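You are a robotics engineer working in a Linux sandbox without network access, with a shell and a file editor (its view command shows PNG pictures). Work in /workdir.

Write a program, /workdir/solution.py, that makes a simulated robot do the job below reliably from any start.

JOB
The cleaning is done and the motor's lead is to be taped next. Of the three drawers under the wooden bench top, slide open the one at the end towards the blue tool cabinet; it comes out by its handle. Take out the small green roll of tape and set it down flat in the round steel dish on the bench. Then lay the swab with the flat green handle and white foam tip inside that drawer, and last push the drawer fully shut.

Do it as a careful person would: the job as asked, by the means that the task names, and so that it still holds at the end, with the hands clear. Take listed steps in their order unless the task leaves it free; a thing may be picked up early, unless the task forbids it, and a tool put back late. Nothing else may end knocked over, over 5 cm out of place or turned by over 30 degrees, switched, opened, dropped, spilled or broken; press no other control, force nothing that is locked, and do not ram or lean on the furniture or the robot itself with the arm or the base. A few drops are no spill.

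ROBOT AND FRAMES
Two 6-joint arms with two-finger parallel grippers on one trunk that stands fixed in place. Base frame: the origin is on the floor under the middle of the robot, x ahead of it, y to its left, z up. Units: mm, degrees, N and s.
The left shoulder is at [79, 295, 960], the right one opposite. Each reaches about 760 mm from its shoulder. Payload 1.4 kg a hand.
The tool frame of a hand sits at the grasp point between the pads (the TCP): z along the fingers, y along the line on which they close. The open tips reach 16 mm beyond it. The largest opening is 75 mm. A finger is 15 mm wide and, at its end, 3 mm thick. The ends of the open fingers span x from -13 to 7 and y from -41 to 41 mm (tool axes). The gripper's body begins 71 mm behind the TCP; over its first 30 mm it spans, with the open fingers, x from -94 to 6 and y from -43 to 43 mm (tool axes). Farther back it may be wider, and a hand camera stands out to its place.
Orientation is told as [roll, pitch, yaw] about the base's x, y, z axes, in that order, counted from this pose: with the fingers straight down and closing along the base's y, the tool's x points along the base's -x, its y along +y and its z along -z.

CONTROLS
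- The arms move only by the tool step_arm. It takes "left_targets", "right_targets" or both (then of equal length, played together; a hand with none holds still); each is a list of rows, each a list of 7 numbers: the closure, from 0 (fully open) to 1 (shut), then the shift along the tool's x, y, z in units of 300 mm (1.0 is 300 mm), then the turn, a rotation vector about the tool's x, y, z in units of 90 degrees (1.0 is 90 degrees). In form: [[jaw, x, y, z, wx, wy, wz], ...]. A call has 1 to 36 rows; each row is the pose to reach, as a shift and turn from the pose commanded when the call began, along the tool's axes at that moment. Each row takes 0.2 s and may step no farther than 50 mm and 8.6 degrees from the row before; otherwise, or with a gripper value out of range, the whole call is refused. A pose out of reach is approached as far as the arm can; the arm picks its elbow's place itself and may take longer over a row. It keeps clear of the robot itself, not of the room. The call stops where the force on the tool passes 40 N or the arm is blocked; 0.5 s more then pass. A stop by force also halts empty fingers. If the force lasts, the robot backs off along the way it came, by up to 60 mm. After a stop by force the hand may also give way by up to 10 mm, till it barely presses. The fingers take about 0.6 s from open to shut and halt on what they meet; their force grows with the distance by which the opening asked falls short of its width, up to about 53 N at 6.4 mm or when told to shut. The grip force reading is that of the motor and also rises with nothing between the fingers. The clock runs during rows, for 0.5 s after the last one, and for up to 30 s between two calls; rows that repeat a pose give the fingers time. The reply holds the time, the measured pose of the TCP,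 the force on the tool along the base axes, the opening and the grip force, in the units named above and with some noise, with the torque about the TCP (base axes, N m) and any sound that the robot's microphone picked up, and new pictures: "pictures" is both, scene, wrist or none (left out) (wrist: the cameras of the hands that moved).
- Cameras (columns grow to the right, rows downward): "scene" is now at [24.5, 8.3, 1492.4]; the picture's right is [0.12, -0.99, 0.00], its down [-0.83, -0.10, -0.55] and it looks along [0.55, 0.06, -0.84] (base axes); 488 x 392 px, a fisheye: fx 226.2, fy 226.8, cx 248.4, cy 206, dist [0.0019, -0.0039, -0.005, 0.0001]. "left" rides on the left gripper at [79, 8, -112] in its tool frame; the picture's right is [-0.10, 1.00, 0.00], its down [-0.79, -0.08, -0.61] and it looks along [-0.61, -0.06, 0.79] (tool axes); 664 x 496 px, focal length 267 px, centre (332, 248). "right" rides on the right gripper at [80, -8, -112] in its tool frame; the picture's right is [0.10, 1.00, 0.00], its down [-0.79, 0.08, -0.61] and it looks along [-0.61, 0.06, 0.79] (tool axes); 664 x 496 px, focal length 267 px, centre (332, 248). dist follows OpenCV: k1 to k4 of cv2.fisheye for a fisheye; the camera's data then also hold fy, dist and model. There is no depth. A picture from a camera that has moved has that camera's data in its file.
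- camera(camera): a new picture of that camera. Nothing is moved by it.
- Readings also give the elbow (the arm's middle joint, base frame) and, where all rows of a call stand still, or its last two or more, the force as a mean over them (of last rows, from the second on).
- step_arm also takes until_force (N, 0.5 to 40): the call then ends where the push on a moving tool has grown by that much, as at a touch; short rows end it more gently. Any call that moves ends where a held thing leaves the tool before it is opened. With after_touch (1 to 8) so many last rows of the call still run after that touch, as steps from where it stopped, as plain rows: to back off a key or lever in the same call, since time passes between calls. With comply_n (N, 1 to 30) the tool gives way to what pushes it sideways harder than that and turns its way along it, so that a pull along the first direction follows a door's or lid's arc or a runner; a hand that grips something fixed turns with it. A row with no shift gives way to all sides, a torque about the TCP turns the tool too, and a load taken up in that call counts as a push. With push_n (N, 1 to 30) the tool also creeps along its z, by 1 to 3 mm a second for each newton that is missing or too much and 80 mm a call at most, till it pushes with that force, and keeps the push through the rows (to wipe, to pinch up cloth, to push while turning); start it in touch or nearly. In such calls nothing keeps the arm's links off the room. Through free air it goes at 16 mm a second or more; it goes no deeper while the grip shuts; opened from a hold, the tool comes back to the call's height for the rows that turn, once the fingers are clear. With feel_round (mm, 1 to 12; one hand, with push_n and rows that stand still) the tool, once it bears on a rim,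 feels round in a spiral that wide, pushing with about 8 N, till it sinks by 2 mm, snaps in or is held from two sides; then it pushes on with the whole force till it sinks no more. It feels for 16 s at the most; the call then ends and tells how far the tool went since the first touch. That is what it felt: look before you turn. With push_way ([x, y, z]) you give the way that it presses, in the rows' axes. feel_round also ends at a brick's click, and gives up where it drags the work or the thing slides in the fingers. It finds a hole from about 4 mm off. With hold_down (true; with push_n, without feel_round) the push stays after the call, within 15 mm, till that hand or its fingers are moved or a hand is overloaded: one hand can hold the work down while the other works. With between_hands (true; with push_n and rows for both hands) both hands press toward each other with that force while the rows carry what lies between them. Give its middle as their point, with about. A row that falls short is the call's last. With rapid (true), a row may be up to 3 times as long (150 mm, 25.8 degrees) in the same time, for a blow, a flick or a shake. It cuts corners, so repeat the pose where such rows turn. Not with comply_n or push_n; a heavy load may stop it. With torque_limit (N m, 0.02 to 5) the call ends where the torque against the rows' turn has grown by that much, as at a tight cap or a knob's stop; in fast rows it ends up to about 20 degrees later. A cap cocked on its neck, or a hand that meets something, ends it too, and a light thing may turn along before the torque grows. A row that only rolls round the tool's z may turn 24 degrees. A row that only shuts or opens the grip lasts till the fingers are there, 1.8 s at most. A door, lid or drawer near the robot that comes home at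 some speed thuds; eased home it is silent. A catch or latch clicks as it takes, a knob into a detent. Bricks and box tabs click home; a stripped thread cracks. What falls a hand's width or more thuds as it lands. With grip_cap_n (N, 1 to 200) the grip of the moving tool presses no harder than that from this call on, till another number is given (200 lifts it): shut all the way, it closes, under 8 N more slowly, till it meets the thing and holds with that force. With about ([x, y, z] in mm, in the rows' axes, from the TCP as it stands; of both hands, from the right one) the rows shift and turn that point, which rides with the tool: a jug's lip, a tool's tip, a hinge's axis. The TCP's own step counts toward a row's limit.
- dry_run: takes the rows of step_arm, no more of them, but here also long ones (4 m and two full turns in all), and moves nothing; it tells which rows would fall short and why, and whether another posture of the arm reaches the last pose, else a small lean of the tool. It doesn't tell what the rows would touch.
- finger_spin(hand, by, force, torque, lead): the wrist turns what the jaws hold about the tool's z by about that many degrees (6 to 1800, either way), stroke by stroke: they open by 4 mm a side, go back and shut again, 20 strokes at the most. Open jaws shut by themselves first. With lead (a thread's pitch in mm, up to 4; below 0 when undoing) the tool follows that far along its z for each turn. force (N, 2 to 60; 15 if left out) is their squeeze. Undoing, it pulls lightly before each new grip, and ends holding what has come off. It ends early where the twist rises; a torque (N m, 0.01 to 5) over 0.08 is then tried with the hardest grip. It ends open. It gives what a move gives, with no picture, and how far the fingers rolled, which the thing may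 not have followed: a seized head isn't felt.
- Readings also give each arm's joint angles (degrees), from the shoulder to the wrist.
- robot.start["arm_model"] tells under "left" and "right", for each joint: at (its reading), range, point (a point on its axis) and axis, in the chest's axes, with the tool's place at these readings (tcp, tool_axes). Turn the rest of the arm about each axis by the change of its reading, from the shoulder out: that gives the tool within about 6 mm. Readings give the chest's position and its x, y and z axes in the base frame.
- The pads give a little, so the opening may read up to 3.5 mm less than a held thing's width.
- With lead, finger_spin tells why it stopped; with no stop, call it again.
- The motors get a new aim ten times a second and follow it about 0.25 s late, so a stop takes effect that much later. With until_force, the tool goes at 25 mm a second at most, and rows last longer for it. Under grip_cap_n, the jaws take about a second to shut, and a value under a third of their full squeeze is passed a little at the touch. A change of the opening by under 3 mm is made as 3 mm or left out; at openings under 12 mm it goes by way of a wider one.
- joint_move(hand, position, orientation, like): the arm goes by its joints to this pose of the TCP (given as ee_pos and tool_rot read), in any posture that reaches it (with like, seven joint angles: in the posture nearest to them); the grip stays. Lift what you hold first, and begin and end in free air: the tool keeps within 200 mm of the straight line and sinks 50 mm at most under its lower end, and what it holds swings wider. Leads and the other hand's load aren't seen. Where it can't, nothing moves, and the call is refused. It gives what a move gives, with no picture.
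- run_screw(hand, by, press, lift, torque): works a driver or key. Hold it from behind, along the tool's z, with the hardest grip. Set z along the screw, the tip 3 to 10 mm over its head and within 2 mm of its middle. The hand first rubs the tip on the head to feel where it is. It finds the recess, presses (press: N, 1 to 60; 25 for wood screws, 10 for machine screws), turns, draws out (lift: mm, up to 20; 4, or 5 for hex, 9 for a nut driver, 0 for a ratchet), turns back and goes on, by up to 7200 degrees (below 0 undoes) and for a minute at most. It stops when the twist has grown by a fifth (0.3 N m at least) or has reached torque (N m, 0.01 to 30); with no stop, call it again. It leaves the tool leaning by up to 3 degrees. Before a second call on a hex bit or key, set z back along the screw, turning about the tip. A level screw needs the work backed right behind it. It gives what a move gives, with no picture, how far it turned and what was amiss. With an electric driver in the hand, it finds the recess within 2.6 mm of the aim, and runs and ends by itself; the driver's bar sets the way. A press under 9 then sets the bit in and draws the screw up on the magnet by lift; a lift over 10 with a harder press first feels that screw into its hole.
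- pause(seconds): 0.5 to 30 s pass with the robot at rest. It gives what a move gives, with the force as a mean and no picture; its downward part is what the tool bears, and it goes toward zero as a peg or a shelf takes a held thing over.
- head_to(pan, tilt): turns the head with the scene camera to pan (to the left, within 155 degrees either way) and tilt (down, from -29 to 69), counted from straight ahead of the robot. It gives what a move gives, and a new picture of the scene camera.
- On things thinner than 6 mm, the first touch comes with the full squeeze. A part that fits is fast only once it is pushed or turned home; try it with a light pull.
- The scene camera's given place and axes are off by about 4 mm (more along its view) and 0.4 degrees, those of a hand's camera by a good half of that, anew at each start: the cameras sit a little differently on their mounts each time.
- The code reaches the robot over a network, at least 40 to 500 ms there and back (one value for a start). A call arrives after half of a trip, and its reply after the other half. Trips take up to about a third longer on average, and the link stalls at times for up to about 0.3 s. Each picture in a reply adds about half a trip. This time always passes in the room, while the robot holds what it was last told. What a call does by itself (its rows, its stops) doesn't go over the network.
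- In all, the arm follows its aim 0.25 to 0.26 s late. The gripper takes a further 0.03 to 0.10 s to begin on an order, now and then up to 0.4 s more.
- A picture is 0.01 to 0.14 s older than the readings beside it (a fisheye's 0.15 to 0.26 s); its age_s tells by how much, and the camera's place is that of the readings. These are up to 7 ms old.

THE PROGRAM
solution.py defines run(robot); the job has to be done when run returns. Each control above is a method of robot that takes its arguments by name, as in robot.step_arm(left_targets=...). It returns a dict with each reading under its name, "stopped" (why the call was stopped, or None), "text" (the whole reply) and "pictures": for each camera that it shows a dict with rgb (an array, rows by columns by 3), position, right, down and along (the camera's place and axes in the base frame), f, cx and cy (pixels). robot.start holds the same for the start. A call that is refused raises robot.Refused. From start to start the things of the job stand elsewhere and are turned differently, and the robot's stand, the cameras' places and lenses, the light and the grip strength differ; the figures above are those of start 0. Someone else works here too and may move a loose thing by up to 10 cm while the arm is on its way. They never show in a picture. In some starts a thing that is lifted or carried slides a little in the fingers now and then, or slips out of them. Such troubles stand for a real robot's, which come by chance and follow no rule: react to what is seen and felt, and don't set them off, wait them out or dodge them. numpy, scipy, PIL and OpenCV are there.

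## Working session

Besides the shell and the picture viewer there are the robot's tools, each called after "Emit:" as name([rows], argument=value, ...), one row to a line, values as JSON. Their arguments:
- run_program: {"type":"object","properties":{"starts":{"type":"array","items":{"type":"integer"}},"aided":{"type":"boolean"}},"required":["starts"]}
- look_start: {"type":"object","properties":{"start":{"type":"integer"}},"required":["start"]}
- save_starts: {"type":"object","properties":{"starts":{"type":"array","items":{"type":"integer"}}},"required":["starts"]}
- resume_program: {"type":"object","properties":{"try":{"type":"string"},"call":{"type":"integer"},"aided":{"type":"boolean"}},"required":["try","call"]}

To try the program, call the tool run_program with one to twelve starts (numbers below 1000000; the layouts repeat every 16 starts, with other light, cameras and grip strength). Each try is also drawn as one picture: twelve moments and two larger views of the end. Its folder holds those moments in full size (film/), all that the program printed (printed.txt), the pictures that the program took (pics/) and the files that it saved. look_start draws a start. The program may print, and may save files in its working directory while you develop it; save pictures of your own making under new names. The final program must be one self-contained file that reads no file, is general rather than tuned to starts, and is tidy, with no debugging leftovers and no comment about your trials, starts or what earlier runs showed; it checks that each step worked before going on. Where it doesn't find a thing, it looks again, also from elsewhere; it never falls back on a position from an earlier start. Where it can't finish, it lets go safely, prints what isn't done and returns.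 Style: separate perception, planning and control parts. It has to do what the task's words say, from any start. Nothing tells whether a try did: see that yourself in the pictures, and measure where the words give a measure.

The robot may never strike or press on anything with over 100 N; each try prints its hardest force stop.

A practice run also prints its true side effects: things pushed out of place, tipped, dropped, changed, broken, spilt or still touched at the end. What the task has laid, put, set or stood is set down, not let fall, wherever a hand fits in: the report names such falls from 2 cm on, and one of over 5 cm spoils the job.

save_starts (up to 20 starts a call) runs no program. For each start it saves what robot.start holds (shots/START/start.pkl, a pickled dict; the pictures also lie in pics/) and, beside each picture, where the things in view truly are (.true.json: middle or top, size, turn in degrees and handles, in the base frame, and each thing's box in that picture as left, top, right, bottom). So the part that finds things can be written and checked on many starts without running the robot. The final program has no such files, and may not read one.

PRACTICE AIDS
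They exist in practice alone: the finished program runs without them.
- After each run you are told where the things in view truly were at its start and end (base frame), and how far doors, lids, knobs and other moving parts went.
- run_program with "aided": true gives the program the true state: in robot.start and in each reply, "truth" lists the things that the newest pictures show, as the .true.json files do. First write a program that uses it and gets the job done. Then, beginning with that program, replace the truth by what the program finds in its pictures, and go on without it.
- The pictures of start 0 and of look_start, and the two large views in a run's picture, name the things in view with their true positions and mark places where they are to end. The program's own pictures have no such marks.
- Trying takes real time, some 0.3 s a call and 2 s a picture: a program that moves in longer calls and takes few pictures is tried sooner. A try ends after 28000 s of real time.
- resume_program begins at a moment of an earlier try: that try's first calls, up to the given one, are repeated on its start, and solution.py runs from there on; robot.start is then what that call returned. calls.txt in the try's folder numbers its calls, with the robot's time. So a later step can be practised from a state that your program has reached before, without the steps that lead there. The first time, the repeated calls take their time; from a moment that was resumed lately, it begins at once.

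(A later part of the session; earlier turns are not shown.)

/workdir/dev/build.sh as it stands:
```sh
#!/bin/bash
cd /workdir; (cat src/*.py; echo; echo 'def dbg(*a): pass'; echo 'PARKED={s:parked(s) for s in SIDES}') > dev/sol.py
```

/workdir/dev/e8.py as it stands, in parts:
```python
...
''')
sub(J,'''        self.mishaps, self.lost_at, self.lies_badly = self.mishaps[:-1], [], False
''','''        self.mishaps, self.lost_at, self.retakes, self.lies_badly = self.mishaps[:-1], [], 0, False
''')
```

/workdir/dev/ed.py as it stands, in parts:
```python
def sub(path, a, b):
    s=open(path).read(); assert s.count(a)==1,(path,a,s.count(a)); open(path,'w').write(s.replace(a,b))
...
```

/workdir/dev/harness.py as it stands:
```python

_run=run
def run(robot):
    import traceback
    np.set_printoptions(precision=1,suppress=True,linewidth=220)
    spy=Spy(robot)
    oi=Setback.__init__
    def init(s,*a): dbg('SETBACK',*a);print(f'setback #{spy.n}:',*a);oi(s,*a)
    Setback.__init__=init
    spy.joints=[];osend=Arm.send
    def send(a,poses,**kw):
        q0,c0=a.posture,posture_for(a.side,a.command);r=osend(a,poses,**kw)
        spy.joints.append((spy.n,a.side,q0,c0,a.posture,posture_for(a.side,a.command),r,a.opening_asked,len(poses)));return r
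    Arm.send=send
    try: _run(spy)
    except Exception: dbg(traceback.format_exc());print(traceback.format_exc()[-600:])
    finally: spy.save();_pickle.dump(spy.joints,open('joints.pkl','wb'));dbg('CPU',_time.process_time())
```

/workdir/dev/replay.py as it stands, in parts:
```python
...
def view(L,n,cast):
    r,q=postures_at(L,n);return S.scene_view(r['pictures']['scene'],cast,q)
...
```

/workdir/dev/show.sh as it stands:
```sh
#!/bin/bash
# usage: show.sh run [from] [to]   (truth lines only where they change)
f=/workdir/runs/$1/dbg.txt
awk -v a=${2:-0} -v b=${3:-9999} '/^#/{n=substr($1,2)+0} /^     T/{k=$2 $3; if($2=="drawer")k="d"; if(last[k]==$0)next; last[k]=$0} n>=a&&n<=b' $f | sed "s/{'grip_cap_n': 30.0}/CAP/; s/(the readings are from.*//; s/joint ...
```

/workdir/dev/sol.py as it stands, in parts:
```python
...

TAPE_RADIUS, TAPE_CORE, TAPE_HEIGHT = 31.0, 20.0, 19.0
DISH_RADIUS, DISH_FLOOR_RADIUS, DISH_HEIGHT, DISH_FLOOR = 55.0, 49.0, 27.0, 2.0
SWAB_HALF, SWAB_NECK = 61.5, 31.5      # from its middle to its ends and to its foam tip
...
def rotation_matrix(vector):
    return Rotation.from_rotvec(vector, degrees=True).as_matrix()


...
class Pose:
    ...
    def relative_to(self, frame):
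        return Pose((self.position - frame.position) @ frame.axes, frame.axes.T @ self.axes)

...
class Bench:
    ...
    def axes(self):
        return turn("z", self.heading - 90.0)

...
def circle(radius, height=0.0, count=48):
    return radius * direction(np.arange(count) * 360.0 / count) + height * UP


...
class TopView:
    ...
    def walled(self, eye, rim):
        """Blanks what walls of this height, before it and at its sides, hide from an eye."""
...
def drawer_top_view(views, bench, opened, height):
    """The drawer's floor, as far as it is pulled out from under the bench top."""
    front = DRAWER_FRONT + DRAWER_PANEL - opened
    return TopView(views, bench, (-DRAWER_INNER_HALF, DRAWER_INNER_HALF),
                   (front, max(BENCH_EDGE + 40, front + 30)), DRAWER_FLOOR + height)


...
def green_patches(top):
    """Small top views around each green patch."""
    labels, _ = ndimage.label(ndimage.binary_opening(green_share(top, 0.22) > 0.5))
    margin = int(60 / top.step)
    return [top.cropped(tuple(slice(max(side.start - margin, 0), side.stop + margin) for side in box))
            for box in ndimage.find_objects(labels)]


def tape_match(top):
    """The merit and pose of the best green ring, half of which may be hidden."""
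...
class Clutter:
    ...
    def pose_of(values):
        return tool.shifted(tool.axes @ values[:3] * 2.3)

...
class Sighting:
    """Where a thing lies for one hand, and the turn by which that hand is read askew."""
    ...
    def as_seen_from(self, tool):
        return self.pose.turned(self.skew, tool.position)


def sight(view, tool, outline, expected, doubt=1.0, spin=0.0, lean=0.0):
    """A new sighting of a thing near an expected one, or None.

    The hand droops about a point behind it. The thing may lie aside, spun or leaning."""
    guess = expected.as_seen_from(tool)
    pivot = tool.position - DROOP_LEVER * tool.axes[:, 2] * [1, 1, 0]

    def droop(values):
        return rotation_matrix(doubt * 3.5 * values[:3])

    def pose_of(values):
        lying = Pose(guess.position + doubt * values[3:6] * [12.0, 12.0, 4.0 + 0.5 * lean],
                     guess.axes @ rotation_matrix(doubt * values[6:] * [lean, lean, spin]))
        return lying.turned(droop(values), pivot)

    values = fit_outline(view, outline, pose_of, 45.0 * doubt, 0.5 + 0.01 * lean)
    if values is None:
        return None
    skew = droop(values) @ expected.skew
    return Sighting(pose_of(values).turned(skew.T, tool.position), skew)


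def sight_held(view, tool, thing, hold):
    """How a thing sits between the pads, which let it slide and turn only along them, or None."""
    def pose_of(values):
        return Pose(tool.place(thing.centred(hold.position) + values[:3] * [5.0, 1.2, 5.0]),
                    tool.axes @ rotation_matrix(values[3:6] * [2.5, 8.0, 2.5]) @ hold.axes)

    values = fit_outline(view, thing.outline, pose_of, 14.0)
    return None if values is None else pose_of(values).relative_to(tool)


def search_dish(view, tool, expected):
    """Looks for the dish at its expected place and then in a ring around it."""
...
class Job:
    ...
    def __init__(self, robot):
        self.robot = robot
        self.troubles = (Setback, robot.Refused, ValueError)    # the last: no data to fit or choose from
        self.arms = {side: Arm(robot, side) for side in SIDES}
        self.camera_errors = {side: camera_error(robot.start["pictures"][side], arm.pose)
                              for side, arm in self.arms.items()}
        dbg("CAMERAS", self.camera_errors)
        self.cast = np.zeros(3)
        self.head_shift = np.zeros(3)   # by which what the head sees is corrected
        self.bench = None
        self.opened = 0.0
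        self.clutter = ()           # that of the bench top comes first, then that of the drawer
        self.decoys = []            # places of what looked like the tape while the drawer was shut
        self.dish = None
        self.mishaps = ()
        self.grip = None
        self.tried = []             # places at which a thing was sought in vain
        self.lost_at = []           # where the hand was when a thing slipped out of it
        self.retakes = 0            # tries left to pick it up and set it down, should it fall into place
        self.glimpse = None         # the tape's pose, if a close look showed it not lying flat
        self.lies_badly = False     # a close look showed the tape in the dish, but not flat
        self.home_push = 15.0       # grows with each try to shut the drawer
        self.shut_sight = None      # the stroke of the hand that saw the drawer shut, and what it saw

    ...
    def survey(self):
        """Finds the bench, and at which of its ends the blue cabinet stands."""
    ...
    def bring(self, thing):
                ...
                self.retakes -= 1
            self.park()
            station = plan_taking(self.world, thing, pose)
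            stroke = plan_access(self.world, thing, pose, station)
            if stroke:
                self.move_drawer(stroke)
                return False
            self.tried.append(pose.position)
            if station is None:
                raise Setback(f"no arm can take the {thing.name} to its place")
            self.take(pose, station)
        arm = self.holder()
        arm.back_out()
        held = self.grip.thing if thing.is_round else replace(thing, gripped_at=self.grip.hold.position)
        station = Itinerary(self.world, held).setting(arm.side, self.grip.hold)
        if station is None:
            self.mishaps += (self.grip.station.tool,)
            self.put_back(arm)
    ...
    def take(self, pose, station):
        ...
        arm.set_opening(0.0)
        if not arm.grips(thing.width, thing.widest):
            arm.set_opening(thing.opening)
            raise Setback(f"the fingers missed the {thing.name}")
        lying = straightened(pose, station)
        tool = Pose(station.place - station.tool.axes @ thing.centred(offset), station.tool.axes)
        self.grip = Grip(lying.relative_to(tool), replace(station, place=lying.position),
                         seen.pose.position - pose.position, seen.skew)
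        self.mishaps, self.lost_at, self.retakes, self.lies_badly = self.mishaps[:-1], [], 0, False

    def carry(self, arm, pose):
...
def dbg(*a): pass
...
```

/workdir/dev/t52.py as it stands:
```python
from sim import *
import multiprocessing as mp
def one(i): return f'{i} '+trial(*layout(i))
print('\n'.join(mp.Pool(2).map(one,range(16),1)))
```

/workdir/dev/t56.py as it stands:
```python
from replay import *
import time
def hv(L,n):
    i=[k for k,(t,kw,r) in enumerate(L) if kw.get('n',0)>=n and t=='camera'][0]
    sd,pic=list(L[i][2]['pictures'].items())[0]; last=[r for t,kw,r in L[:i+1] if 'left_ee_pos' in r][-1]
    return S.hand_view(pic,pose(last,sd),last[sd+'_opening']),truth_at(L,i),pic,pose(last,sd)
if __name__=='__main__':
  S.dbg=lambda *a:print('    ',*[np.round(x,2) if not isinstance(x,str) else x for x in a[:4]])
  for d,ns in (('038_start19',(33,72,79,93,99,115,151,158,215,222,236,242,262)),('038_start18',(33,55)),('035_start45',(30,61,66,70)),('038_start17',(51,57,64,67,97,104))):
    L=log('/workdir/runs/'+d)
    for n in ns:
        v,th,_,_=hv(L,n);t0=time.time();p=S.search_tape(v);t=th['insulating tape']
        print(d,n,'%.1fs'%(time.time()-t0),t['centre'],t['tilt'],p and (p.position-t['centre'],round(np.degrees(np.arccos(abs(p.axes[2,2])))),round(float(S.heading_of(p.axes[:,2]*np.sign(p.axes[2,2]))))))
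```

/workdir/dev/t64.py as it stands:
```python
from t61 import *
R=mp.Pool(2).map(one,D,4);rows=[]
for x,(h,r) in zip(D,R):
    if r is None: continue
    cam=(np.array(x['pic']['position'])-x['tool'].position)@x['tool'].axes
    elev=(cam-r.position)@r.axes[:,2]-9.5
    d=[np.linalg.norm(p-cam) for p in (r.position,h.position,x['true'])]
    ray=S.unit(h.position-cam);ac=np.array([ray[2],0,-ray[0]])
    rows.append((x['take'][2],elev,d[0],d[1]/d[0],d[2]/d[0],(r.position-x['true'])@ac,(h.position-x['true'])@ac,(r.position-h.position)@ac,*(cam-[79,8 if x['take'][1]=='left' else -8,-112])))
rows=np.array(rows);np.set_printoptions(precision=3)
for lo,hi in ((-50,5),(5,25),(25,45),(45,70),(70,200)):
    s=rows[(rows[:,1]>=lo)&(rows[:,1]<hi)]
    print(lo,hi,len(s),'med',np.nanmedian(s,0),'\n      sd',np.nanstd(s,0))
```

```bash
cd /workdir; dev/show.sh 040_start23 78 104 | grep -v "   fit"; echo; dev/show.sh 040_start29 124 172 | grep -v "   fit"
```

```text
#78 pause t=230.4 [531.8 -101.4 727.4] [-4.4 3.3 1.5] [-121.9 -519.9 1004.5] [2.0 1.5 -1.6]
#79 camera {'camera': 'left'} 
SEEN tape [ 528.9 -111.9  680.2] -0.0 [-1.7  2.1 -1.3]
#80 t=232.7 l n=3 p=[526.9 -106.4 722.6] F=[-9.2 7.1 2.9] o=74.9 g=0.1   
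#81 pause t=234.5 [527.0 -106.4 722.9] [-5.6 5.0 2.8] [-122.0 -519.9 1004.6] [1.6 2.4 -1.3]
#82 camera {'camera': 'left'} 
SEEN tape [ 528.4 -112.2  680. ] 0.0 [-1.8  2.  -1.2]
#83 t=236.6 l n=2 p=[522.7 -104.1 709.1] F=[-7.3 5.7 2.4] o=74.9 g=0.0   
#84 t=237.6 l n=2 p=[530.5 -106.3 706.6] F=[-0.4 -0.7 0.4] o=74.9 g=0.0   
#85 t=238.6 l n=2 p=[520.2 -102.8 692.0] F=[4.6 -2.7 0.3] o=74.9 g=0.1   
#86 t=239.8 l n=3 p=[529.4 -105.5 687.7] F=[6.2 -3.6 -1.3] o=74.9 g=0.1   
#87 t=240.6 l n=1 p=[531.5 -110.1 687.2] F=[-2.4 2.3 1.7] o=74.9 g=0.1   
#88 t=241.8 l n=3 p=[530.7 -110.2 686.3] F=[2.3 -0.4 4.4] o=74.9 g=0.1   
OFFSET -0.3 [ 3.2 -2.8  5.6]
#89 t=243.6 l n=3 p=[529.8 -110.9 686.0] F=[1.5 -0.8 5.0] o=59.8 g=25.1 CAP  
     T tape [534.0 -109.0 677.0] -65.0 0
#90 t=245.6 l n=7 p=[523.3 -99.0 713.0] F=[11.2 -8.2 -3.9] o=59.8 g=25.6   
     T tape [524.0 -99.0 702.0] -65.0 3
#91 t=248.3 l n=7 p=[527.0 -107.2 802.6] F=[-8.2 5.1 0.5] o=36.4 g=0.0  stopped in row 7 (left hand): the held thing left the tool; the commanded pose is now the measured one ['stopped in row 7 (left 
     T tape [512.0 -119.0 677.0] -53.0 0
SETBACK the left arm was stopped on its way
#92 joint_move
#93 t=256.9 l n=36 p=[112.6 674.2 996.5] F=[0.7 3.5 1.1] o=36.2 g=0.0   
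#94 t=259.7 l n=11 p=[-122.6 520.0 994.5] F=[-3.7 4.1 2.4] o=36.2 g=0.0   
#95 head_to {'pan': 10.114400973686442 'tilt': 55.0} 
OPENED 328.89
LOCATED tape [ 516.2 -118.4  677. ] 0.0 [693.9 353.3 800. ]
TAKE -23.0/40.0 left t40.0 h-75 [ 536.9 -106.8  683.9] hov[ 0.  0. 70.] peek34 goal=False q=[-36.3  88.6  30.2  28.  -23.7  31.6]
#96 t=271.6 l n=26 p=[564.3 361.3 1003.1] F=[7.0 0.4 2.2] o=40.3 g=0.0   
#97 t=276.6 l n=22 p=[548.1 -114.6 781.6] F=[1.0 -0.5 2.4] o=40.3 g=0.1   
#98 pause t=278.4 [548.0 -114.5 781.3] [0.7 -0.7 1.5] [-121.4 -519.4 1004.2] [-0.7 0.0 0.0]
#99 camera {'camera': 'left'} 
SEEN tape [ 511.  -119.1  682.1] -0.0 [-1.8  1.3 -1.5]
#100 t=282.1 l n=5 p=[532.5 -106.6 756.3] F=[-1.7 0.6 -0.5] o=40.3 g=0.1   
#101 t=283.5 l n=4 p=[531.2 -106.0 718.3] F=[-3.7 2.1 2.7] o=40.3 g=0.1   
     T tape [564.0 -132.0 677.0] -55.0 0
#102 pause t=285.3 [531.3 -106.0 718.4] [-4.7 3.1 1.3] [-121.4 -519.4 1004.2] [0.9 -0.7 -0.4]
     T tape [599.0 -140.0 677.0] -57.0 0
#103 camera {'camera': 'left'} 
GLIMPSE (array([ 597.  -141.6  677. ]) array([0. 0. 1.]))
SETBACK the tape is not where it was
#104 t=292.7 l n=4 p=[529.4 -106.7 755.8] F=[2.2 -2.5 -1.9] o=40.3 g=0.1   

#124 pause t=298.1 [-123.1 516.7 1004.0] [0.2 0.1 0.2] [332.8 119.2 906.5] [-3.9 -6.6 -1.8]
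     T swab [387.0 64.0 709.0] -132.0 146
DROP
SETBACK the right arm was stopped on its way
#125 joint_move
#126 t=308.4 r n=32 p=[-29.6 -581.0 1003.1] F=[1.5 -0.1 -0.2] o=21.1 g=0.0   
#127 t=310.3 r n=6 p=[-120.6 -520.3 1003.5] F=[2.6 2.8 -2.1] o=21.1 g=0.0   
#128 head_to {'pan': 8.630652797601309 'tilt': 55.0} 
OPENED 303.57
LOCATED swab [412.3  71.6 673.5] -139.46 [ 632.8 -127.2  800. ]
TAKE 0.0/44.0 left t40.0 h5 [428.   90.6 683.6] hov[ 0.  0. 90.] peek27 goal=False q=[-36.1  49.5 119.7 -21.7  24.8 -33.3]
#129 t=346.7 l n=22 p=[330.0 210.8 1004.2] F=[2.1 0.0 1.4] o=44.0 g=0.0   
#130 t=350.1 l n=14 p=[375.2 80.1 785.9] F=[-1.2 2.6 2.0] o=44.0 g=0.1   
#131 pause t=352.0 [375.2 80.0 786.0] [0.0 1.5 1.6] [-121.8 -520.4 1003.7] [2.4 1.2 -0.8]
#132 camera {'camera': 'left'} 
SEEN swab [417.3  48.1 673.9] -145.82 [ 0.5 -0.9 -5.7]
#133 t=355.5 l n=6 p=[436.2 64.8 776.2] F=[-4.5 1.9 2.5] o=44.0 g=0.0   
#134 t=357.3 l n=8 p=[432.6 68.1 773.3] F=[-2.4 1.0 0.8] o=44.0 g=0.0  stopped in row 6 (left hand): the force on the tool passed its limit at 45 N 
SETBACK the left arm was stopped on its way
#135 t=358.2 l n=1 p=[436.0 64.2 774.8] F=[-8.2 4.7 3.1] o=43.8 g=0.0   
#136 joint_move
#137 t=368.7 l n=36 p=[-119.3 520.9 1003.2] F=[4.5 -2.3 -2.6] o=44.0 g=0.1   
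#138 t=369.6 l n=1 p=[-121.1 519.5 1003.7] F=[1.2 0.3 -0.2] o=44.0 g=0.1   
#139 head_to {'pan': 8.630652797601309 'tilt': 55.0} 
OPENED 303.57
LOCATED swab [412.   71.6 673.5] -139.46 [ 632.8 -127.3  800. ]
STROKE left 328.0
#140 t=407.7 l n=31 p=[258.7 345.8 713.5] F=[-0.5 -2.0 2.5] o=74.8 g=0.0   
#141 t=408.8 l n=2 p=[249.2 334.9 714.4] F=[-0.8 -0.8 3.3] o=74.8 g=0.0   
#142 pause t=410.6 [248.8 334.5 714.2] [-0.9 1.3 1.6] [-121.8 -520.6 1003.8] [0.1 0.2 0.5]
#143 camera {'camera': 'left'} 
HANDLE [-2.4 -2.8  1.9] [ 0.2  1.6 -0.3]
#144 t=413.7 l n=2 p=[250.7 342.0 711.4] F=[1.1 0.0 0.3] o=46.6 g=0.1   
#145 t=414.9 l n=3 p=[253.6 319.8 710.4] F=[1.4 3.4 -2.1] o=43.6 g=0.1   
#146 t=417.2 l n=8 p=[260.8 300.3 706.6] F=[1.4 1.2 -3.4] o=43.6 g=0.1 {'until_force': 16.0}  
#147 t=419.7 l n=3 p=[261.6 300.5 704.4] F=[-1.3 0.1 0.0] o=9.5 g=31.0 CAP  
#148 t=425.6 l n=26 p=[241.2 323.2 704.3] F=[2.3 -6.4 0.2] o=9.5 g=30.7 {'until_force': 18.0}  
     T drawer 330.0
     T swab [366.0 85.0 709.0] -132.0 146
#149 t=426.5 l n=1 p=[240.8 322.3 704.7] F=[-1.1 -0.1 0.3] o=9.5 g=30.1   
#150 t=427.9 l n=3 p=[241.2 323.0 704.1] F=[0.5 -1.4 0.8] o=44.4 g=0.1 CAP  
#151 t=429.6 l n=5 p=[233.6 364.4 715.8] F=[1.5 -0.7 -3.4] o=44.4 g=0.0   
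#152 t=438.1 l n=31 p=[-121.2 518.2 1002.9] F=[-0.5 0.8 0.0] o=44.4 g=0.0   
#153 head_to {'pan': 8.630652797601309 'tilt': 55.0} 
OPENED 332.03
LOCATED swab [389.6  93.1 673.5] -139.46 [ 632.8 -127.2  800. ]
TAKE 0.0/44.0 left t30.0 h-103 [413.7 118.  684.4] hov[ 0.  0. 90.] peek27 goal=False q=[-20.8  52.  103.5  20.2 -29.7  81.6]
#154 t=474.5 l n=22 p=[329.5 211.7 1004.7] F=[1.8 0.0 2.6] o=44.4 g=0.0   
#155 t=478.1 l n=15 p=[420.7 114.9 786.3] F=[0.1 0.8 0.0] o=44.4 g=0.0   
#156 pause t=480.0 [421.0 115.4 786.2] [-3.0 0.1 1.0] [-121.9 -520.5 1003.8] [-0.6 0.5 -0.7]
#157 camera {'camera': 'left'} 
GLIMPSE False
SETBACK the swab is not where it was
#158 t=490.8 l n=23 p=[109.7 580.0 957.7] F=[0.3 -1.1 0.3] o=44.4 g=0.1   
#159 t=494.4 l n=15 p=[-121.2 518.2 999.8] F=[1.1 -0.6 -2.1] o=44.4 g=0.0   
#160 head_to {'pan': 8.630652797601309 'tilt': 55.0} 
OPENED 332.03
LOCATED swab [389.2  93.  673.5] -139.46 [ 632.7 -127.2  800. ]
TAKE 0.0/44.0 right t30.0 h17 [406.7 111.  684.4] hov[ 0.  0. 90.] peek27 goal=False q=[ 52.7  67.1  71.8  16.1 -17.1  32.3]
#161 t=530.7 r n=22 p=[329.7 -200.8 1004.3] F=[-1.5 -1.6 -1.2] o=44.0 g=0.1   
#162 t=535.6 r n=21 p=[350.7 102.2 787.1] F=[-0.8 -1.0 2.7] o=44.0 g=0.1   
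#163 pause t=537.5 [-122.8 518.4 1001.3] [-0.6 0.4 -0.4] [350.7 102.1 787.1] [-0.3 -1.0 2.4]
#164 camera {'camera': 'right'} 
GLIMPSE False
SETBACK the swab is not where it was
#165 t=550.3 r n=36 p=[-85.3 -553.1 1005.8] F=[4.0 4.1 -4.2] o=44.0 g=0.0   
#166 t=551.9 r n=4 p=[-121.1 -519.9 1004.0] F=[4.9 5.0 -4.4] o=44.0 g=0.1   
#167 head_to {'pan': 8.630652797601309 'tilt': 55.0} 
OPENED 332.03
#168 head_to {'pan': 43.63065279760131 'tilt': 55.0} 
#169 head_to {'pan': -26.369347202398693 'tilt': 55.0} 
#170 t=569.6 l n=10 p=[59.0 580.7 1003.2] F=[-1.0 -3.3 -2.5] o=44.4 g=0.1   
#171 t=572.3 r n=10 p=[59.8 -585.2 1001.8] F=[-1.7 4.9 -3.1] o=44.0 g=0.1   
#172 head_to {'pan': 8.630652797601309 'tilt': 55.0} 
```

```bash
cd /workdir/dev; cat ed.py; cat > e9.py <<'E'
from ed import *
sub(B,"TAPE_RADIUS, TAPE_CORE, TAPE_HEIGHT = 31.0, 20.0, 19.0","TAPE_RADIUS, TAPE_CORE, TAPE_HEIGHT = 30.0, 20.0, 18.0")
sub(B,"55.0, 49.0, 27.0, 2.0","55.0, 49.0, 27.0, 3.0")
sub(P,'''    """How a thing sits between the pads, which let it slide and turn only along them, or None."""
''','''    """How the tape sits between the pads, which let it slide and turn only along them, or None.

    Seen edge-on, it does not show how far from the camera it is."""
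''')
sub(P,'''    return None if values is None else pose_of(values).relative_to(tool)


def search_dish''','''    if values is None:
        return None
    tape = pose_of(values)
    is_edge_on = abs((view.position - tape.position) @ tape.axes[:, 2]) < TAPE_HEIGHT / 2 + 6.0
    return None if is_edge_on else tape.relative_to(tool)


def search_dish''')
sub(J,'''        self.grip = None
        self.tried = [] ''','''        self.grip = None
        self.settings = 0           # tries to set the held thing down, since it was taken
        self.tried = [] ''')
sub(J,'''        if station is None:
            self.mishaps += (self.grip.station.tool,)''','''        self.settings += 1
        if station is None or self.settings > 2:
            self.mishaps += (self.grip.station.tool,)''')
sub(J,'''        self.mishaps, self.lost_at, self.retakes, self.lies_badly = self.mishaps[:-1], [], 0, False
''','''        self.mishaps, self.lost_at, self.lies_badly = self.mishaps[:-1], [], False
        self.settings = self.retakes = 0
''')
E
python3 e9.py; ./build.sh; export OMP_NUM_THREADS=1; python3 t61.py | tail -32
```

```text
def sub(path, a, b):
    s=open(path).read(); assert s.count(a)==1,(path,a,s.count(a)); open(path,'w').write(s.replace(a,b))
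B,P,N,C,J=['/workdir/src/'+n for n in ('10_base.py','20_perception.py','30_plan.py','50_control.py','60_job.py')]
022_start133 128 (0.0, 'right', 20.0, -225.0) prior [ 4.1  0.  12.4] fit [ 0.2 -0.1 20.4] true [ 2.8 -5.5 17.3] slant 15 14
022_start133 131 (0.0, 'right', 20.0, -225.0) prior [ 4.1  0.  12.4] fit [-0.4 -0.2 20.9] true [ 2.6 -6.  16.8] slant 12 12
022_start134 45 (0.0, 'left', -5.0, 60.0) prior [-0.9  0.   6.4] fit [0.1 0.4 9.6] true [-6.2  5.6  4.8] slant 8 4
024_start144 51 (0.0, 'left', 30.0, -45.0) prior [2.3 0.  6.6] fit [9.  0.3 2. ] true [ 8.5 -0.3  4. ] slant 9 10
024_start147 51 (0.0, 'left', 40.0, -45.0) prior [1.9 0.  5.7] fit [9.6 0.2 0.3] true [8.5 0.3 1.4] slant 9 9
024_start147 55 (0.0, 'left', 40.0, -45.0) prior [1.9 0.  5.7] fit [10.3  0.4 -0.6] true [8.3 0.3 2.3] slant 9 9
031_start239 83 (0.0, 'right', 50.0, 30.0) prior [2.  0.  9.3] fit None true [ 8.8 -1.3  3.7] slant 4 1
031_start239 88 (0.0, 'right', 50.0, 30.0) prior [2.  0.  9.3] fit None true [ 8.1 -0.8  3.2] slant 5 2
031_start242 46 (0.0, 'right', 20.0, 90.0) prior [-0.2  0.   8.6] fit [ 6.2  0.3 14.5] true [ 6.3  1.8 15.3] slant 31 29
031_start242 49 (0.0, 'right', 20.0, 90.0) prior [-0.2  0.   8.6] fit [10.2  0.4 18.2] true [11.4  0.5 19.3] slant 29 28
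032_start233 77 (0.0, 'left', 45.0, -15.0) prior [-1.3  0.   9.7] fit [5.5 1.1 1.4] true [1.  0.  8.6] slant 2 4
032_start233 81 (0.0, 'left', 45.0, -15.0) prior [-1.3  0.   9.7] fit [4.6 0.4 2.9] true [ 1.1 -0.4  9.8] slant 4 5
032_start242 77 (0.0, 'right', 20.0, 90.0) prior [-1.6  0.   8.9] fit [ 5.5 -0.1 15.3] true [ 6.2  0.6 15.9] slant 26 25
032_start242 83 (0.0, 'right', 20.0, 90.0) prior [-1.6  0.   8.9] fit [ 4.  -0.6 18.6] true [ 6.8  0.9 15.4] slant 27 26
038_start18 80 (0.0, 'right', 35.0, 45.0) prior [1. 0. 3.] fit None true [-6.   2.3  8.4] slant 9 28
038_start18 83 (0.0, 'right', 35.0, 45.0) prior [1. 0. 3.] fit None true [-6.4 -0.9  7.4] slant 13 29
038_start22 80 (0.0, 'left', 0.0, 0.0) prior [-2.2  0.   4.4] fit [-1.2 -0.2  4.5] true [-7.3  5.2  4.6] slant 2 3
038_start26 77 (0.0, 'left', 45.0, -30.0) prior [4. 0. 7.] fit [ 9.8  0.3 -1.8] true [6.1 0.9 4.9] slant 5 7
038_start26 83 (0.0, 'left', 45.0, -30.0) prior [4. 0. 7.] fit [ 8.9 -0.2 -0.7] true [5.4 0.3 4.9] slant 4 6
040_start19 76 (0.0, 'left', 40.0, -15.0) prior [-0.4  0.  10.1] fit [5.3 0.3 4.3] true [4.3 0.9 5.8] slant 10 10
040_start19 79 (0.0, 'left', 40.0, -15.0) prior [-0.4  0.  10.1] fit [6.3 0.9 2.9] true [4.2 0.6 6.9] slant 10 9
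040_start26 79 (0.0, 'left', 45.0, -30.0) prior [4.4 0.  5.2] fit [10.5 -1.1 -2.9] true [6.3 0.5 4.4] slant 6 7
040_start26 83 (0.0, 'left', 45.0, -30.0) prior [4.4 0.  5.2] fit [10.  -0.5 -2. ] true [6.7 0.1 4.6] slant 6 8
-30 0 4 mean [5.3 1.9 6.3 2.7 0.  2.2 2.3] max [7.7 3.5 8.2 4.9 0.  3.5 3.4]
5 20 22 mean [2.3 3.  1.9 1.4 0.  0.9 4.7] max [ 7.  15.6  7.5  4.3  0.   2.  14.1]
25 30 27 mean [2.5 1.2 1.8 0.7 0.  0.9 3.2] max [6.4 2.8 3.7 1.5 0.  2.5 8.2]
35 35 44 mean [2.7 2.4 2.4 0.9 0.  1.3 3.5] max [ 9.1  6.9  9.1  2.3  1.  19.2  7.3]
40 40 28 mean [2.9 1.5 1.5 1.  0.1 0.6 4.1] max [ 7.9  3.8  4.2  2.4  1.   2.9 10.5]
45 45 28 mean [3.6 2.2 4.7 2.1 0.7 1.4 2.2] max [ 6.8  4.   8.5  4.   1.   3.3 10.8]
50 65 32 mean [4.7 1.7 4.3 1.3 0.8 1.7 0.8] max [8.5 3.7 8.5 3.  1.  3.7 5.4]
```

```bash
cd /workdir/dev; export OMP_NUM_THREADS=1; for H in 19.0 18.5; do sed -i "s/^TAPE_RADIUS, TAPE_CORE, TAPE_HEIGHT = .*/TAPE_RADIUS, TAPE_CORE, TAPE_HEIGHT = 30.0, 20.0, $H/" sol.py; echo H $H; python3 t61.py | tail -7; python3 t64.py; done; ./build.sh
```

```text
H 19.0
-30 0 4 mean [5.3 1.9 5.9 2.6 0.  2.5 2.5] max [7.7 3.5 7.8 5.7 0.  4.1 4.1]
5 20 22 mean [2.3 3.  2.5 1.4 0.  1.3 4.5] max [ 7.  15.6  8.9  6.   0.   2.7 14.6]
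25 30 27 mean [2.5 1.2 2.3 0.7 0.  0.9 3.1] max [6.4 2.8 5.6 2.5 0.  3.2 6.8]
35 35 44 mean [2.7 2.4 2.6 0.7 0.  1.2 3.7] max [ 9.1  6.9 10.7  2.3  1.  19.2  9.7]
40 40 28 mean [2.9 1.5 2.1 0.7 0.  0.6 3.6] max [7.9 3.8 5.7 2.7 1.  2.9 7.4]
45 45 28 mean [3.6 2.2 4.1 2.  0.7 1.3 1.4] max [6.8 4.  8.1 4.  1.  3.3 6.3]
50 65 32 mean [4.7 1.7 4.4 1.3 0.8 1.7 0.8] max [8.5 3.7 8.5 3.  1.  3.7 7.4]
-50 5 0 med [nan nan nan nan nan nan nan nan nan nan nan] 
      sd [nan nan nan nan nan nan nan nan nan nan nan]
5 25 11 med [ 45.     16.66  140.336   1.009   1.     -0.505  -1.579   1.31    0.593  -1.903   0.125] 
      sd [3.579 4.219 5.671 0.02  0.021 0.447 1.188 0.948 1.167 1.542 1.196]
25 45 65 med [ 35.     38.948 142.053   0.994   0.986  -0.416  -2.051   1.508   0.528  -0.335   0.801] 
      sd [2.923 5.9   3.702 0.022 0.014 0.653 1.426 1.511 1.733 1.512 2.696]
45 70 38 med [ 30.     61.374 144.251   0.996   0.99   -0.263  -1.738   1.627   1.14    0.348   2.069] 
      sd [6.533 8.211 5.006 0.018 0.012 0.879 2.436 2.222 1.916 1.334 2.247]
70 200 22 med [ 20.     80.591 146.377   0.995   0.992  -0.272  -1.023   1.1     1.575   0.138   0.054] 
      sd [ 8.743 13.847  4.354  0.024  0.017  2.29   4.716  3.956  2.138  1.836  2.237]
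H 18.5
-30 0 4 mean [5.3 1.9 6.1 2.6 0.  2.4 2.3] max [7.7 3.5 8.1 5.2 0.  3.7 3.7]
5 20 22 mean [2.3 3.  2.  1.4 0.  1.1 4.5] max [ 7.  15.6  8.2  5.3  0.   2.4 14.4]
25 30 27 mean [2.5 1.2 1.7 0.6 0.  0.9 3. ] max [6.4 2.8 4.3 1.9 0.  2.8 7.1]
35 35 44 mean [2.7 2.4 1.9 0.7 0.  1.2 3.4] max [ 9.1  6.9  9.1  2.3  1.  19.2  8. ]
40 40 28 mean [2.9 1.5 1.4 0.7 0.  0.5 3.7] max [7.9 3.8 4.4 2.1 1.  2.9 8.8]
45 45 28 mean [3.6 2.2 4.2 2.1 0.7 1.4 1.7] max [6.8 4.  6.8 4.  1.  3.3 7.8]
50 65 32 mean [4.7 1.7 4.3 1.3 0.8 1.7 0.7] max [8.5 3.7 8.5 3.  1.  3.7 6.2]
-50 5 0 med [nan nan nan nan nan nan nan nan nan nan nan] 
      sd [nan nan nan nan nan nan nan nan nan nan nan]
5 25 14 med [ 45.     16.441 136.573   1.028   1.014  -0.422  -1.797   1.267   0.61   -1.863   0.474] 
      sd [3.78  4.816 5.128 0.02  0.02  0.513 1.474 1.574 1.144 1.622 1.085]
25 45 63 med [ 35.     39.041 140.598   1.001   0.997  -0.572  -2.002   1.236  -0.027  -0.335   0.906] 
      sd [2.777 5.455 3.69  0.023 0.013 0.643 1.368 1.384 1.704 1.518 2.635]
45 70 37 med [ 30.     60.396 142.973   1.005   0.998  -0.38   -1.715   1.501   1.211   0.389   2.063] 
      sd [6.54  7.94  5.017 0.019 0.013 0.881 2.466 2.234 1.924 1.35  2.265]
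70 200 22 med [ 20.     79.284 145.305   1.002   0.999  -0.399  -1.023   0.997   1.575   0.138   0.054] 
      sd [ 8.743 13.913  4.348  0.024  0.017  2.298  4.716  3.939  2.138  1.836  2.237]
numpy/lib/_nanfunctions_impl.py:1214: RuntimeWarning: Mean of empty slice
  return np.nanmean(a, axis, out=out, keepdims=keepdims)
numpy/lib/_nanfunctions_impl.py:2015: RuntimeWarning: Degrees of freedom <= 0 for slice.
  var = nanvar(a, axis=axis, dtype=dtype, out=out, ddof=ddof,
numpy/lib/_nanfunctions_impl.py:1214: RuntimeWarning: Mean of empty slice
  return np.nanmean(a, axis, out=out, keepdims=keepdims)
numpy/lib/_nanfunctions_impl.py:2015: RuntimeWarning: Degrees of freedom <= 0 for slice.
  var = nanvar(a, axis=axis, dtype=dtype, out=out, ddof=ddof,
```

```bash
cd /workdir/dev; sed -i 's/= 30.0, 20.0, 18.0$/= 30.0, 20.0, 18.5/' ../src/10_base.py; ./build.sh; grep -n "^TAPE_RADIUS" sol.py; cat > t66.py <<'E'
# head detection + first close look of the tape, on logged runs, for two model sizes
from replay import *
from t56 import hv
import multiprocessing as mp
def nums(s): return [float(x) for x in re.findall(r'-?\d+\.?\d*(?:e-?\d+)?',s)]
def size(Rr,H):
    S.TAPE_RADIUS,S.TAPE_HEIGHT=Rr,H;S.TAPE_SOLID=np.vstack([S.circle(Rr,s*H/2) for s in (-1,1)])
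def one(d):
    try: lines=open(d+'/dbg.txt').read().split('\n');L=log(d)
    except Exception: return None
    n=0;op=None;loc=None;looks=[];prev=None
    for l in lines:
        if l.startswith('#'): n=int(l[1:].split()[0])
        elif l.startswith('OPENED') and op is None: op=(n,float(l.split()[1]))
        elif l.startswith('LOCATED tape'): loc=nums(l)[:3];prev=S.Sighting(S.Pose(np.array(loc),np.eye(3))),1.0
        elif l.startswith('GLIMPSE (') : break
        elif l.startswith('SEEN tape') and prev:
            looks.append((n,*prev));x=nums(l);prev=S.Sighting(S.Pose(np.array(x[:3]),np.eye(3)),S.rotation_matrix(x[-3:])),0.6
    if not op: return None
    cast,b=survey(L);v=view(L,op[0],cast);out=[]
    for Rr,H in ((31,19),(30,18.5)):
        size(Rr,H)
        top=S.drawer_top_view([v],b,op[1],15.).walled(v.position,S.DRAWER_RIM)
        m=max([S.tape_match(p)[0] for p in S.green_patches(top)],default=0)
        res=[]
        for n,exp,doubt in looks[:3]:
            hvw,_,_,tool=hv(L,n);ms=[];S.dbg=lambda *a:ms.append(a[2:4])
            s=S.sight(hvw,tool,S.tape_outline,exp,doubt);res.append((*ms[0],*((s.as_seen_from(tool).relative_to(tool).position) if s else [np.nan]*3)))
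        out.append((m,res))
    return d.split('/')[-1],out
R=[r for r in mp.Pool(2).map(one,sorted(glob.glob('/workdir/runs/03[1245689]_start*')+glob.glob('/workdir/runs/040_start*')),1) if r]
m=np.array([[o[0] for o in r[1]] for r in R]);np.set_printoptions(precision=2)
print(len(R),'head merits sorted',np.sort(m,0)[:8].T,m.mean(0))
A=[np.array(sum([r[1][k][1] for r in R],[])) for k in (0,1)]
for a in A: print(len(a),'merit/share mean',a[:,:2].mean(0),'low',np.sort(a[:,1])[:8],'none',np.isnan(a[:,2]).sum())
dd=A[1][:,2:]-A[0][:,2:];print('change',np.nanmean(dd,0),np.nanstd(dd,0),np.nanmax(abs(dd),0))
E
export OMP_NUM_THREADS=1; time python3 t66.py
```

```text
41:TAPE_RADIUS, TAPE_CORE, TAPE_HEIGHT = 30.0, 20.0, 18.5
74 head merits sorted [[0.   0.68 0.68 0.69 0.71 0.72 0.72 0.72]
 [0.   0.68 0.68 0.69 0.71 0.72 0.72 0.72]] [0.83 0.83]
174 merit/share mean [0.68 0.88] low [0.45 0.75 0.75 0.76 0.77 0.77 0.78 0.78] none 1
174 merit/share mean [0.69 0.9 ] low [0.43 0.73 0.78 0.78 0.79 0.79 0.8  0.8 ] none 1
change [ 1.33  0.08 -4.86] [0.63 0.55 0.77] [3.   1.45 7.44]
real	3m59.673s
user	7m24.341s
sys	0m24.371s
```

```bash
cd /workdir/dev; export OMP_NUM_THREADS=1; python3 t52.py > /tmp/plan24.txt; diff <(sed 's/ [0-9]*s\( \|$\)/ /' /tmp/plan23.txt | grep tape:) <(sed 's/ [0-9]*s\( \|$\)/ /' /tmp/plan24.txt | grep tape:) | grep "^>"; grep -c FAIL /tmp/plan24.txt
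```

```text
>     tape: [l t30 r584 z685 roll9 room37 hov70/34 a25 f13 > l t40 r633 z819 roll4 room26 hov70/70] c12 (g7) 
>     tape: [l t25 r271 z685 roll-80 room69 hov70/34 a18 f8 > l t50 r689 z818 roll-4 room9 hov70/70] c40 (g24) 
>     tape: [r t20 r506 z685 roll-43 room62 hov70/34 a18 f13 > r t45 r656 z819 roll-5 room23 hov70/70] c25 (g10) 
>     tape: [l t40 r651 z684 roll-0 room10 hov70/34 a7 f9 > l t35 r599 z820 roll-5 room38 hov70/70] c26 (g6) 
>     tape: [l t35 r605 z684 roll-4 room36 hov70/34 a19 f14 > l t55 r698 z822 roll-0 room17 hov70/63] c44 (g33) 
>     tape: [r t25 r520 z685 roll-70 room38 hov90/34 a7 f4 > r t40 r628 z819 roll-0 room31 hov70/70] c28 (g7) 
>     tape: [l t-5 r480 z686 roll-63 room29 hov110/34 a23 f17 > l t0 r358 z821 roll5 room73 hov110/110] c6 (g2) 
>     tape: (c73.3623331132881 slide r328.0) [OTHER r t35 r569 z684 roll44 room23 hov70/34 a24 f29 > OTHER r t35 r508 z684 roll72 room38 hov70/34] c62 [l t40 r618 z684 roll32 room19 hov110/34 a7 f5 > l t40 r635 z819 roll-9 room22 hov70/70] c28 (g8) 
>     tape: [r t0 r404 z686 roll53 room106 hov70/34 a24 f14 > r t-10 r508 z818 roll-99 room35 hov70/34] c68 [r t50 r508 z815 roll-28 room114 hov70/55 a26 f23 > r t60 r712 z834 roll-4 room17 hov70/62] c49 (g42) 
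>     tape: [r t35 r543 z684 roll37 room74 hov70/34 a19 f17 > r t45 r658 z816 roll-1 room22 hov70/42] c50 [l t45 r498 z816 roll-2 room121 hov70/42 a27 f12 > l t50 r678 z818 roll15 room11 hov70/70] c26 (g22) 
>     tape: [l t50 r666 z683 roll-5 room25 hov70/55 a10 f8 > l t50 r682 z818 roll13 room9 hov70/70] c36 (g23) 
>     tape: [r t-10 r415 z686 roll31 room49 hov110/74 a13 f6 > r t0 r440 z818 roll5 room36 hov70/34] c41 [r t45 r440 z816 roll5 room90 hov70/42 a31 f40 > r t45 r648 z819 roll-1 room31 hov70/70] c14 (g10) 
>     tape: [r t20 r502 z685 roll-81 room41 hov70/34 a18 f9 > r t40 r640 z819 roll-1 room19 hov70/70] c20 (g8) 
>     tape: [r t20 r512 z685 roll-28 room63 hov70/34 a18 f15 > r t30 r595 z820 roll2 room21 hov70/70] c11 (g4) 
>     tape: [r t25 r453 z685 roll-85 room62 hov70/34 a7 f6 > r t45 r671 z819 roll-2 room8 hov70/70] c39 (g16) 
>     tape: [r t-5 r403 z686 roll13 room70 hov70/34 a26 f14 > r t-5 r374 z818 roll-5 room54 hov70/34] c64 [r t50 r374 z815 roll-5 room47 hov70/55 a26 f40 > r t60 r714 z834 roll0 room16 hov70/62] c48 (g42) 
0
```

```bash
cd /workdir/dev; cat > t67.py <<'E'
import re,glob,sys,numpy as np
def nums(s): return [float(x) for x in re.findall(r'-?\d+\.?\d*(?:e-?\d+)?',s)]
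rows={'tape':[],'swab':[]}
for f in sum((glob.glob(f'/workdir/runs/{p}_start*/dbg.txt') for p in sys.argv[1:]),[]):
    name=None
    for l in open(f):
        if l.startswith('TAKE'):
            m=re.match(r'TAKE (\S+)/(\S+) (\w+) t(\S+)',l);t=float(m[4]);other=float(m[1])!=0
        elif l.startswith('SEEN'): name=l.split()[1]
        elif l.startswith('GLIMPSE ('): break
        elif l.startswith('OFFSET') and not other:
            s=l.split()[1];rows[name].append((t,np.nan if s=='None' else float(s),*nums(l[l.index('['):])))
np.set_printoptions(precision=1,suppress=True)
for k,r in rows.items():
    r=np.array(r)
    for lo,hi in ((-30,5),(10,20),(25,35),(40,45),(50,65)):
        s=r[(r[:,0]>=lo)&(r[:,0]<=hi)]
        if len(s): print(k,lo,hi,len(s),'none',np.isnan(s[:,1]).sum(),'mean',np.nanmean(s[:,1:],0),'sd',np.nanstd(s[:,1:],0),'max short',np.nanmax(s[:,1]))
E
python3 t67.py '03[124568]' 040
```

```text
Traceback (most recent call last):
  File "/workdir/dev/t67.py", line 8, in <module>
    m=re.match(r'TAKE (\S+)/(\S+) (\w+) t(\S+)',l);t=float(m[4]);other=float(m[1])!=0
                                                           ~^^^
TypeError: 'NoneType' object is not subscriptable
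```

```bash
cd /workdir; ls; ls runs | tail -20; wc -l src/*.py; cat dev/devsol.sh; cat dev/build.sh; diff -r /tmp/src_v23b src
```

```text
dev
m0.png
m1.png
pics
runs
shots
solution.py
src
start0
v.png
v2.png
v_dish.png
v_handle.png
v_swab.png
v_tape.png
038_start27
038_start28
039_start16
039_start18
039_start19
039_start22
039_start28
039_start29
040_start16
040_start17
040_start19
040_start23
040_start24
040_start26
040_start29
040_start30
040_start31
040_start32
040_start34
040_start45
   315 src/10_base.py
   816 src/20_perception.py
   700 src/30_plan.py
   185 src/50_control.py
   501 src/60_job.py
  2517 total
#!/bin/bash
cd /workdir; dev/build.sh; cat src/*.py dev/spy.py "$@" dev/harness.py > solution.py
#!/bin/bash
cd /workdir; (cat src/*.py; echo; echo 'def dbg(*a): pass'; echo 'PARKED={s:parked(s) for s in SIDES}') > dev/sol.py
diff -r /tmp/src_v23b/10_base.py src/10_base.py
41,42c41,42
< TAPE_RADIUS, TAPE_CORE, TAPE_HEIGHT = 31.0, 20.0, 19.0
< DISH_RADIUS, DISH_FLOOR_RADIUS, DISH_HEIGHT, DISH_FLOOR = 55.0, 49.0, 27.0, 2.0
---
> TAPE_RADIUS, TAPE_CORE, TAPE_HEIGHT = 30.0, 20.0, 18.5
> DISH_RADIUS, DISH_FLOOR_RADIUS, DISH_HEIGHT, DISH_FLOOR = 55.0, 49.0, 27.0, 3.0
diff -r /tmp/src_v23b/20_perception.py src/20_perception.py
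693c693,695
<     """How a thing sits between the pads, which let it slide and turn only along them, or None."""
---
>     """How the tape sits between the pads, which let it slide and turn only along them, or None.
> 
>     Seen edge-on, it does not show how far from the camera it is."""
699c701,705
<     return None if values is None else pose_of(values).relative_to(tool)
---
>     if values is None:
>         return None
>     tape = pose_of(values)
>     is_edge_on = abs((view.position - tape.position) @ tape.axes[:, 2]) < TAPE_HEIGHT / 2 + 6.0
>     return None if is_edge_on else tape.relative_to(tool)
diff -r /tmp/src_v23b/60_job.py src/60_job.py
47a48
>         self.settings = 0           # tries to set the held thing down, since it was taken
337c338,339
<         if station is None:
---
>         self.settings += 1
>         if station is None or self.settings > 2:
397c399,400
<         self.mishaps, self.lost_at, self.retakes, self.lies_badly = self.mishaps[:-1], [], 0, False
---
>         self.mishaps, self.lost_at, self.lies_badly = self.mishaps[:-1], [], False
>         self.settings = self.retakes = 0
```

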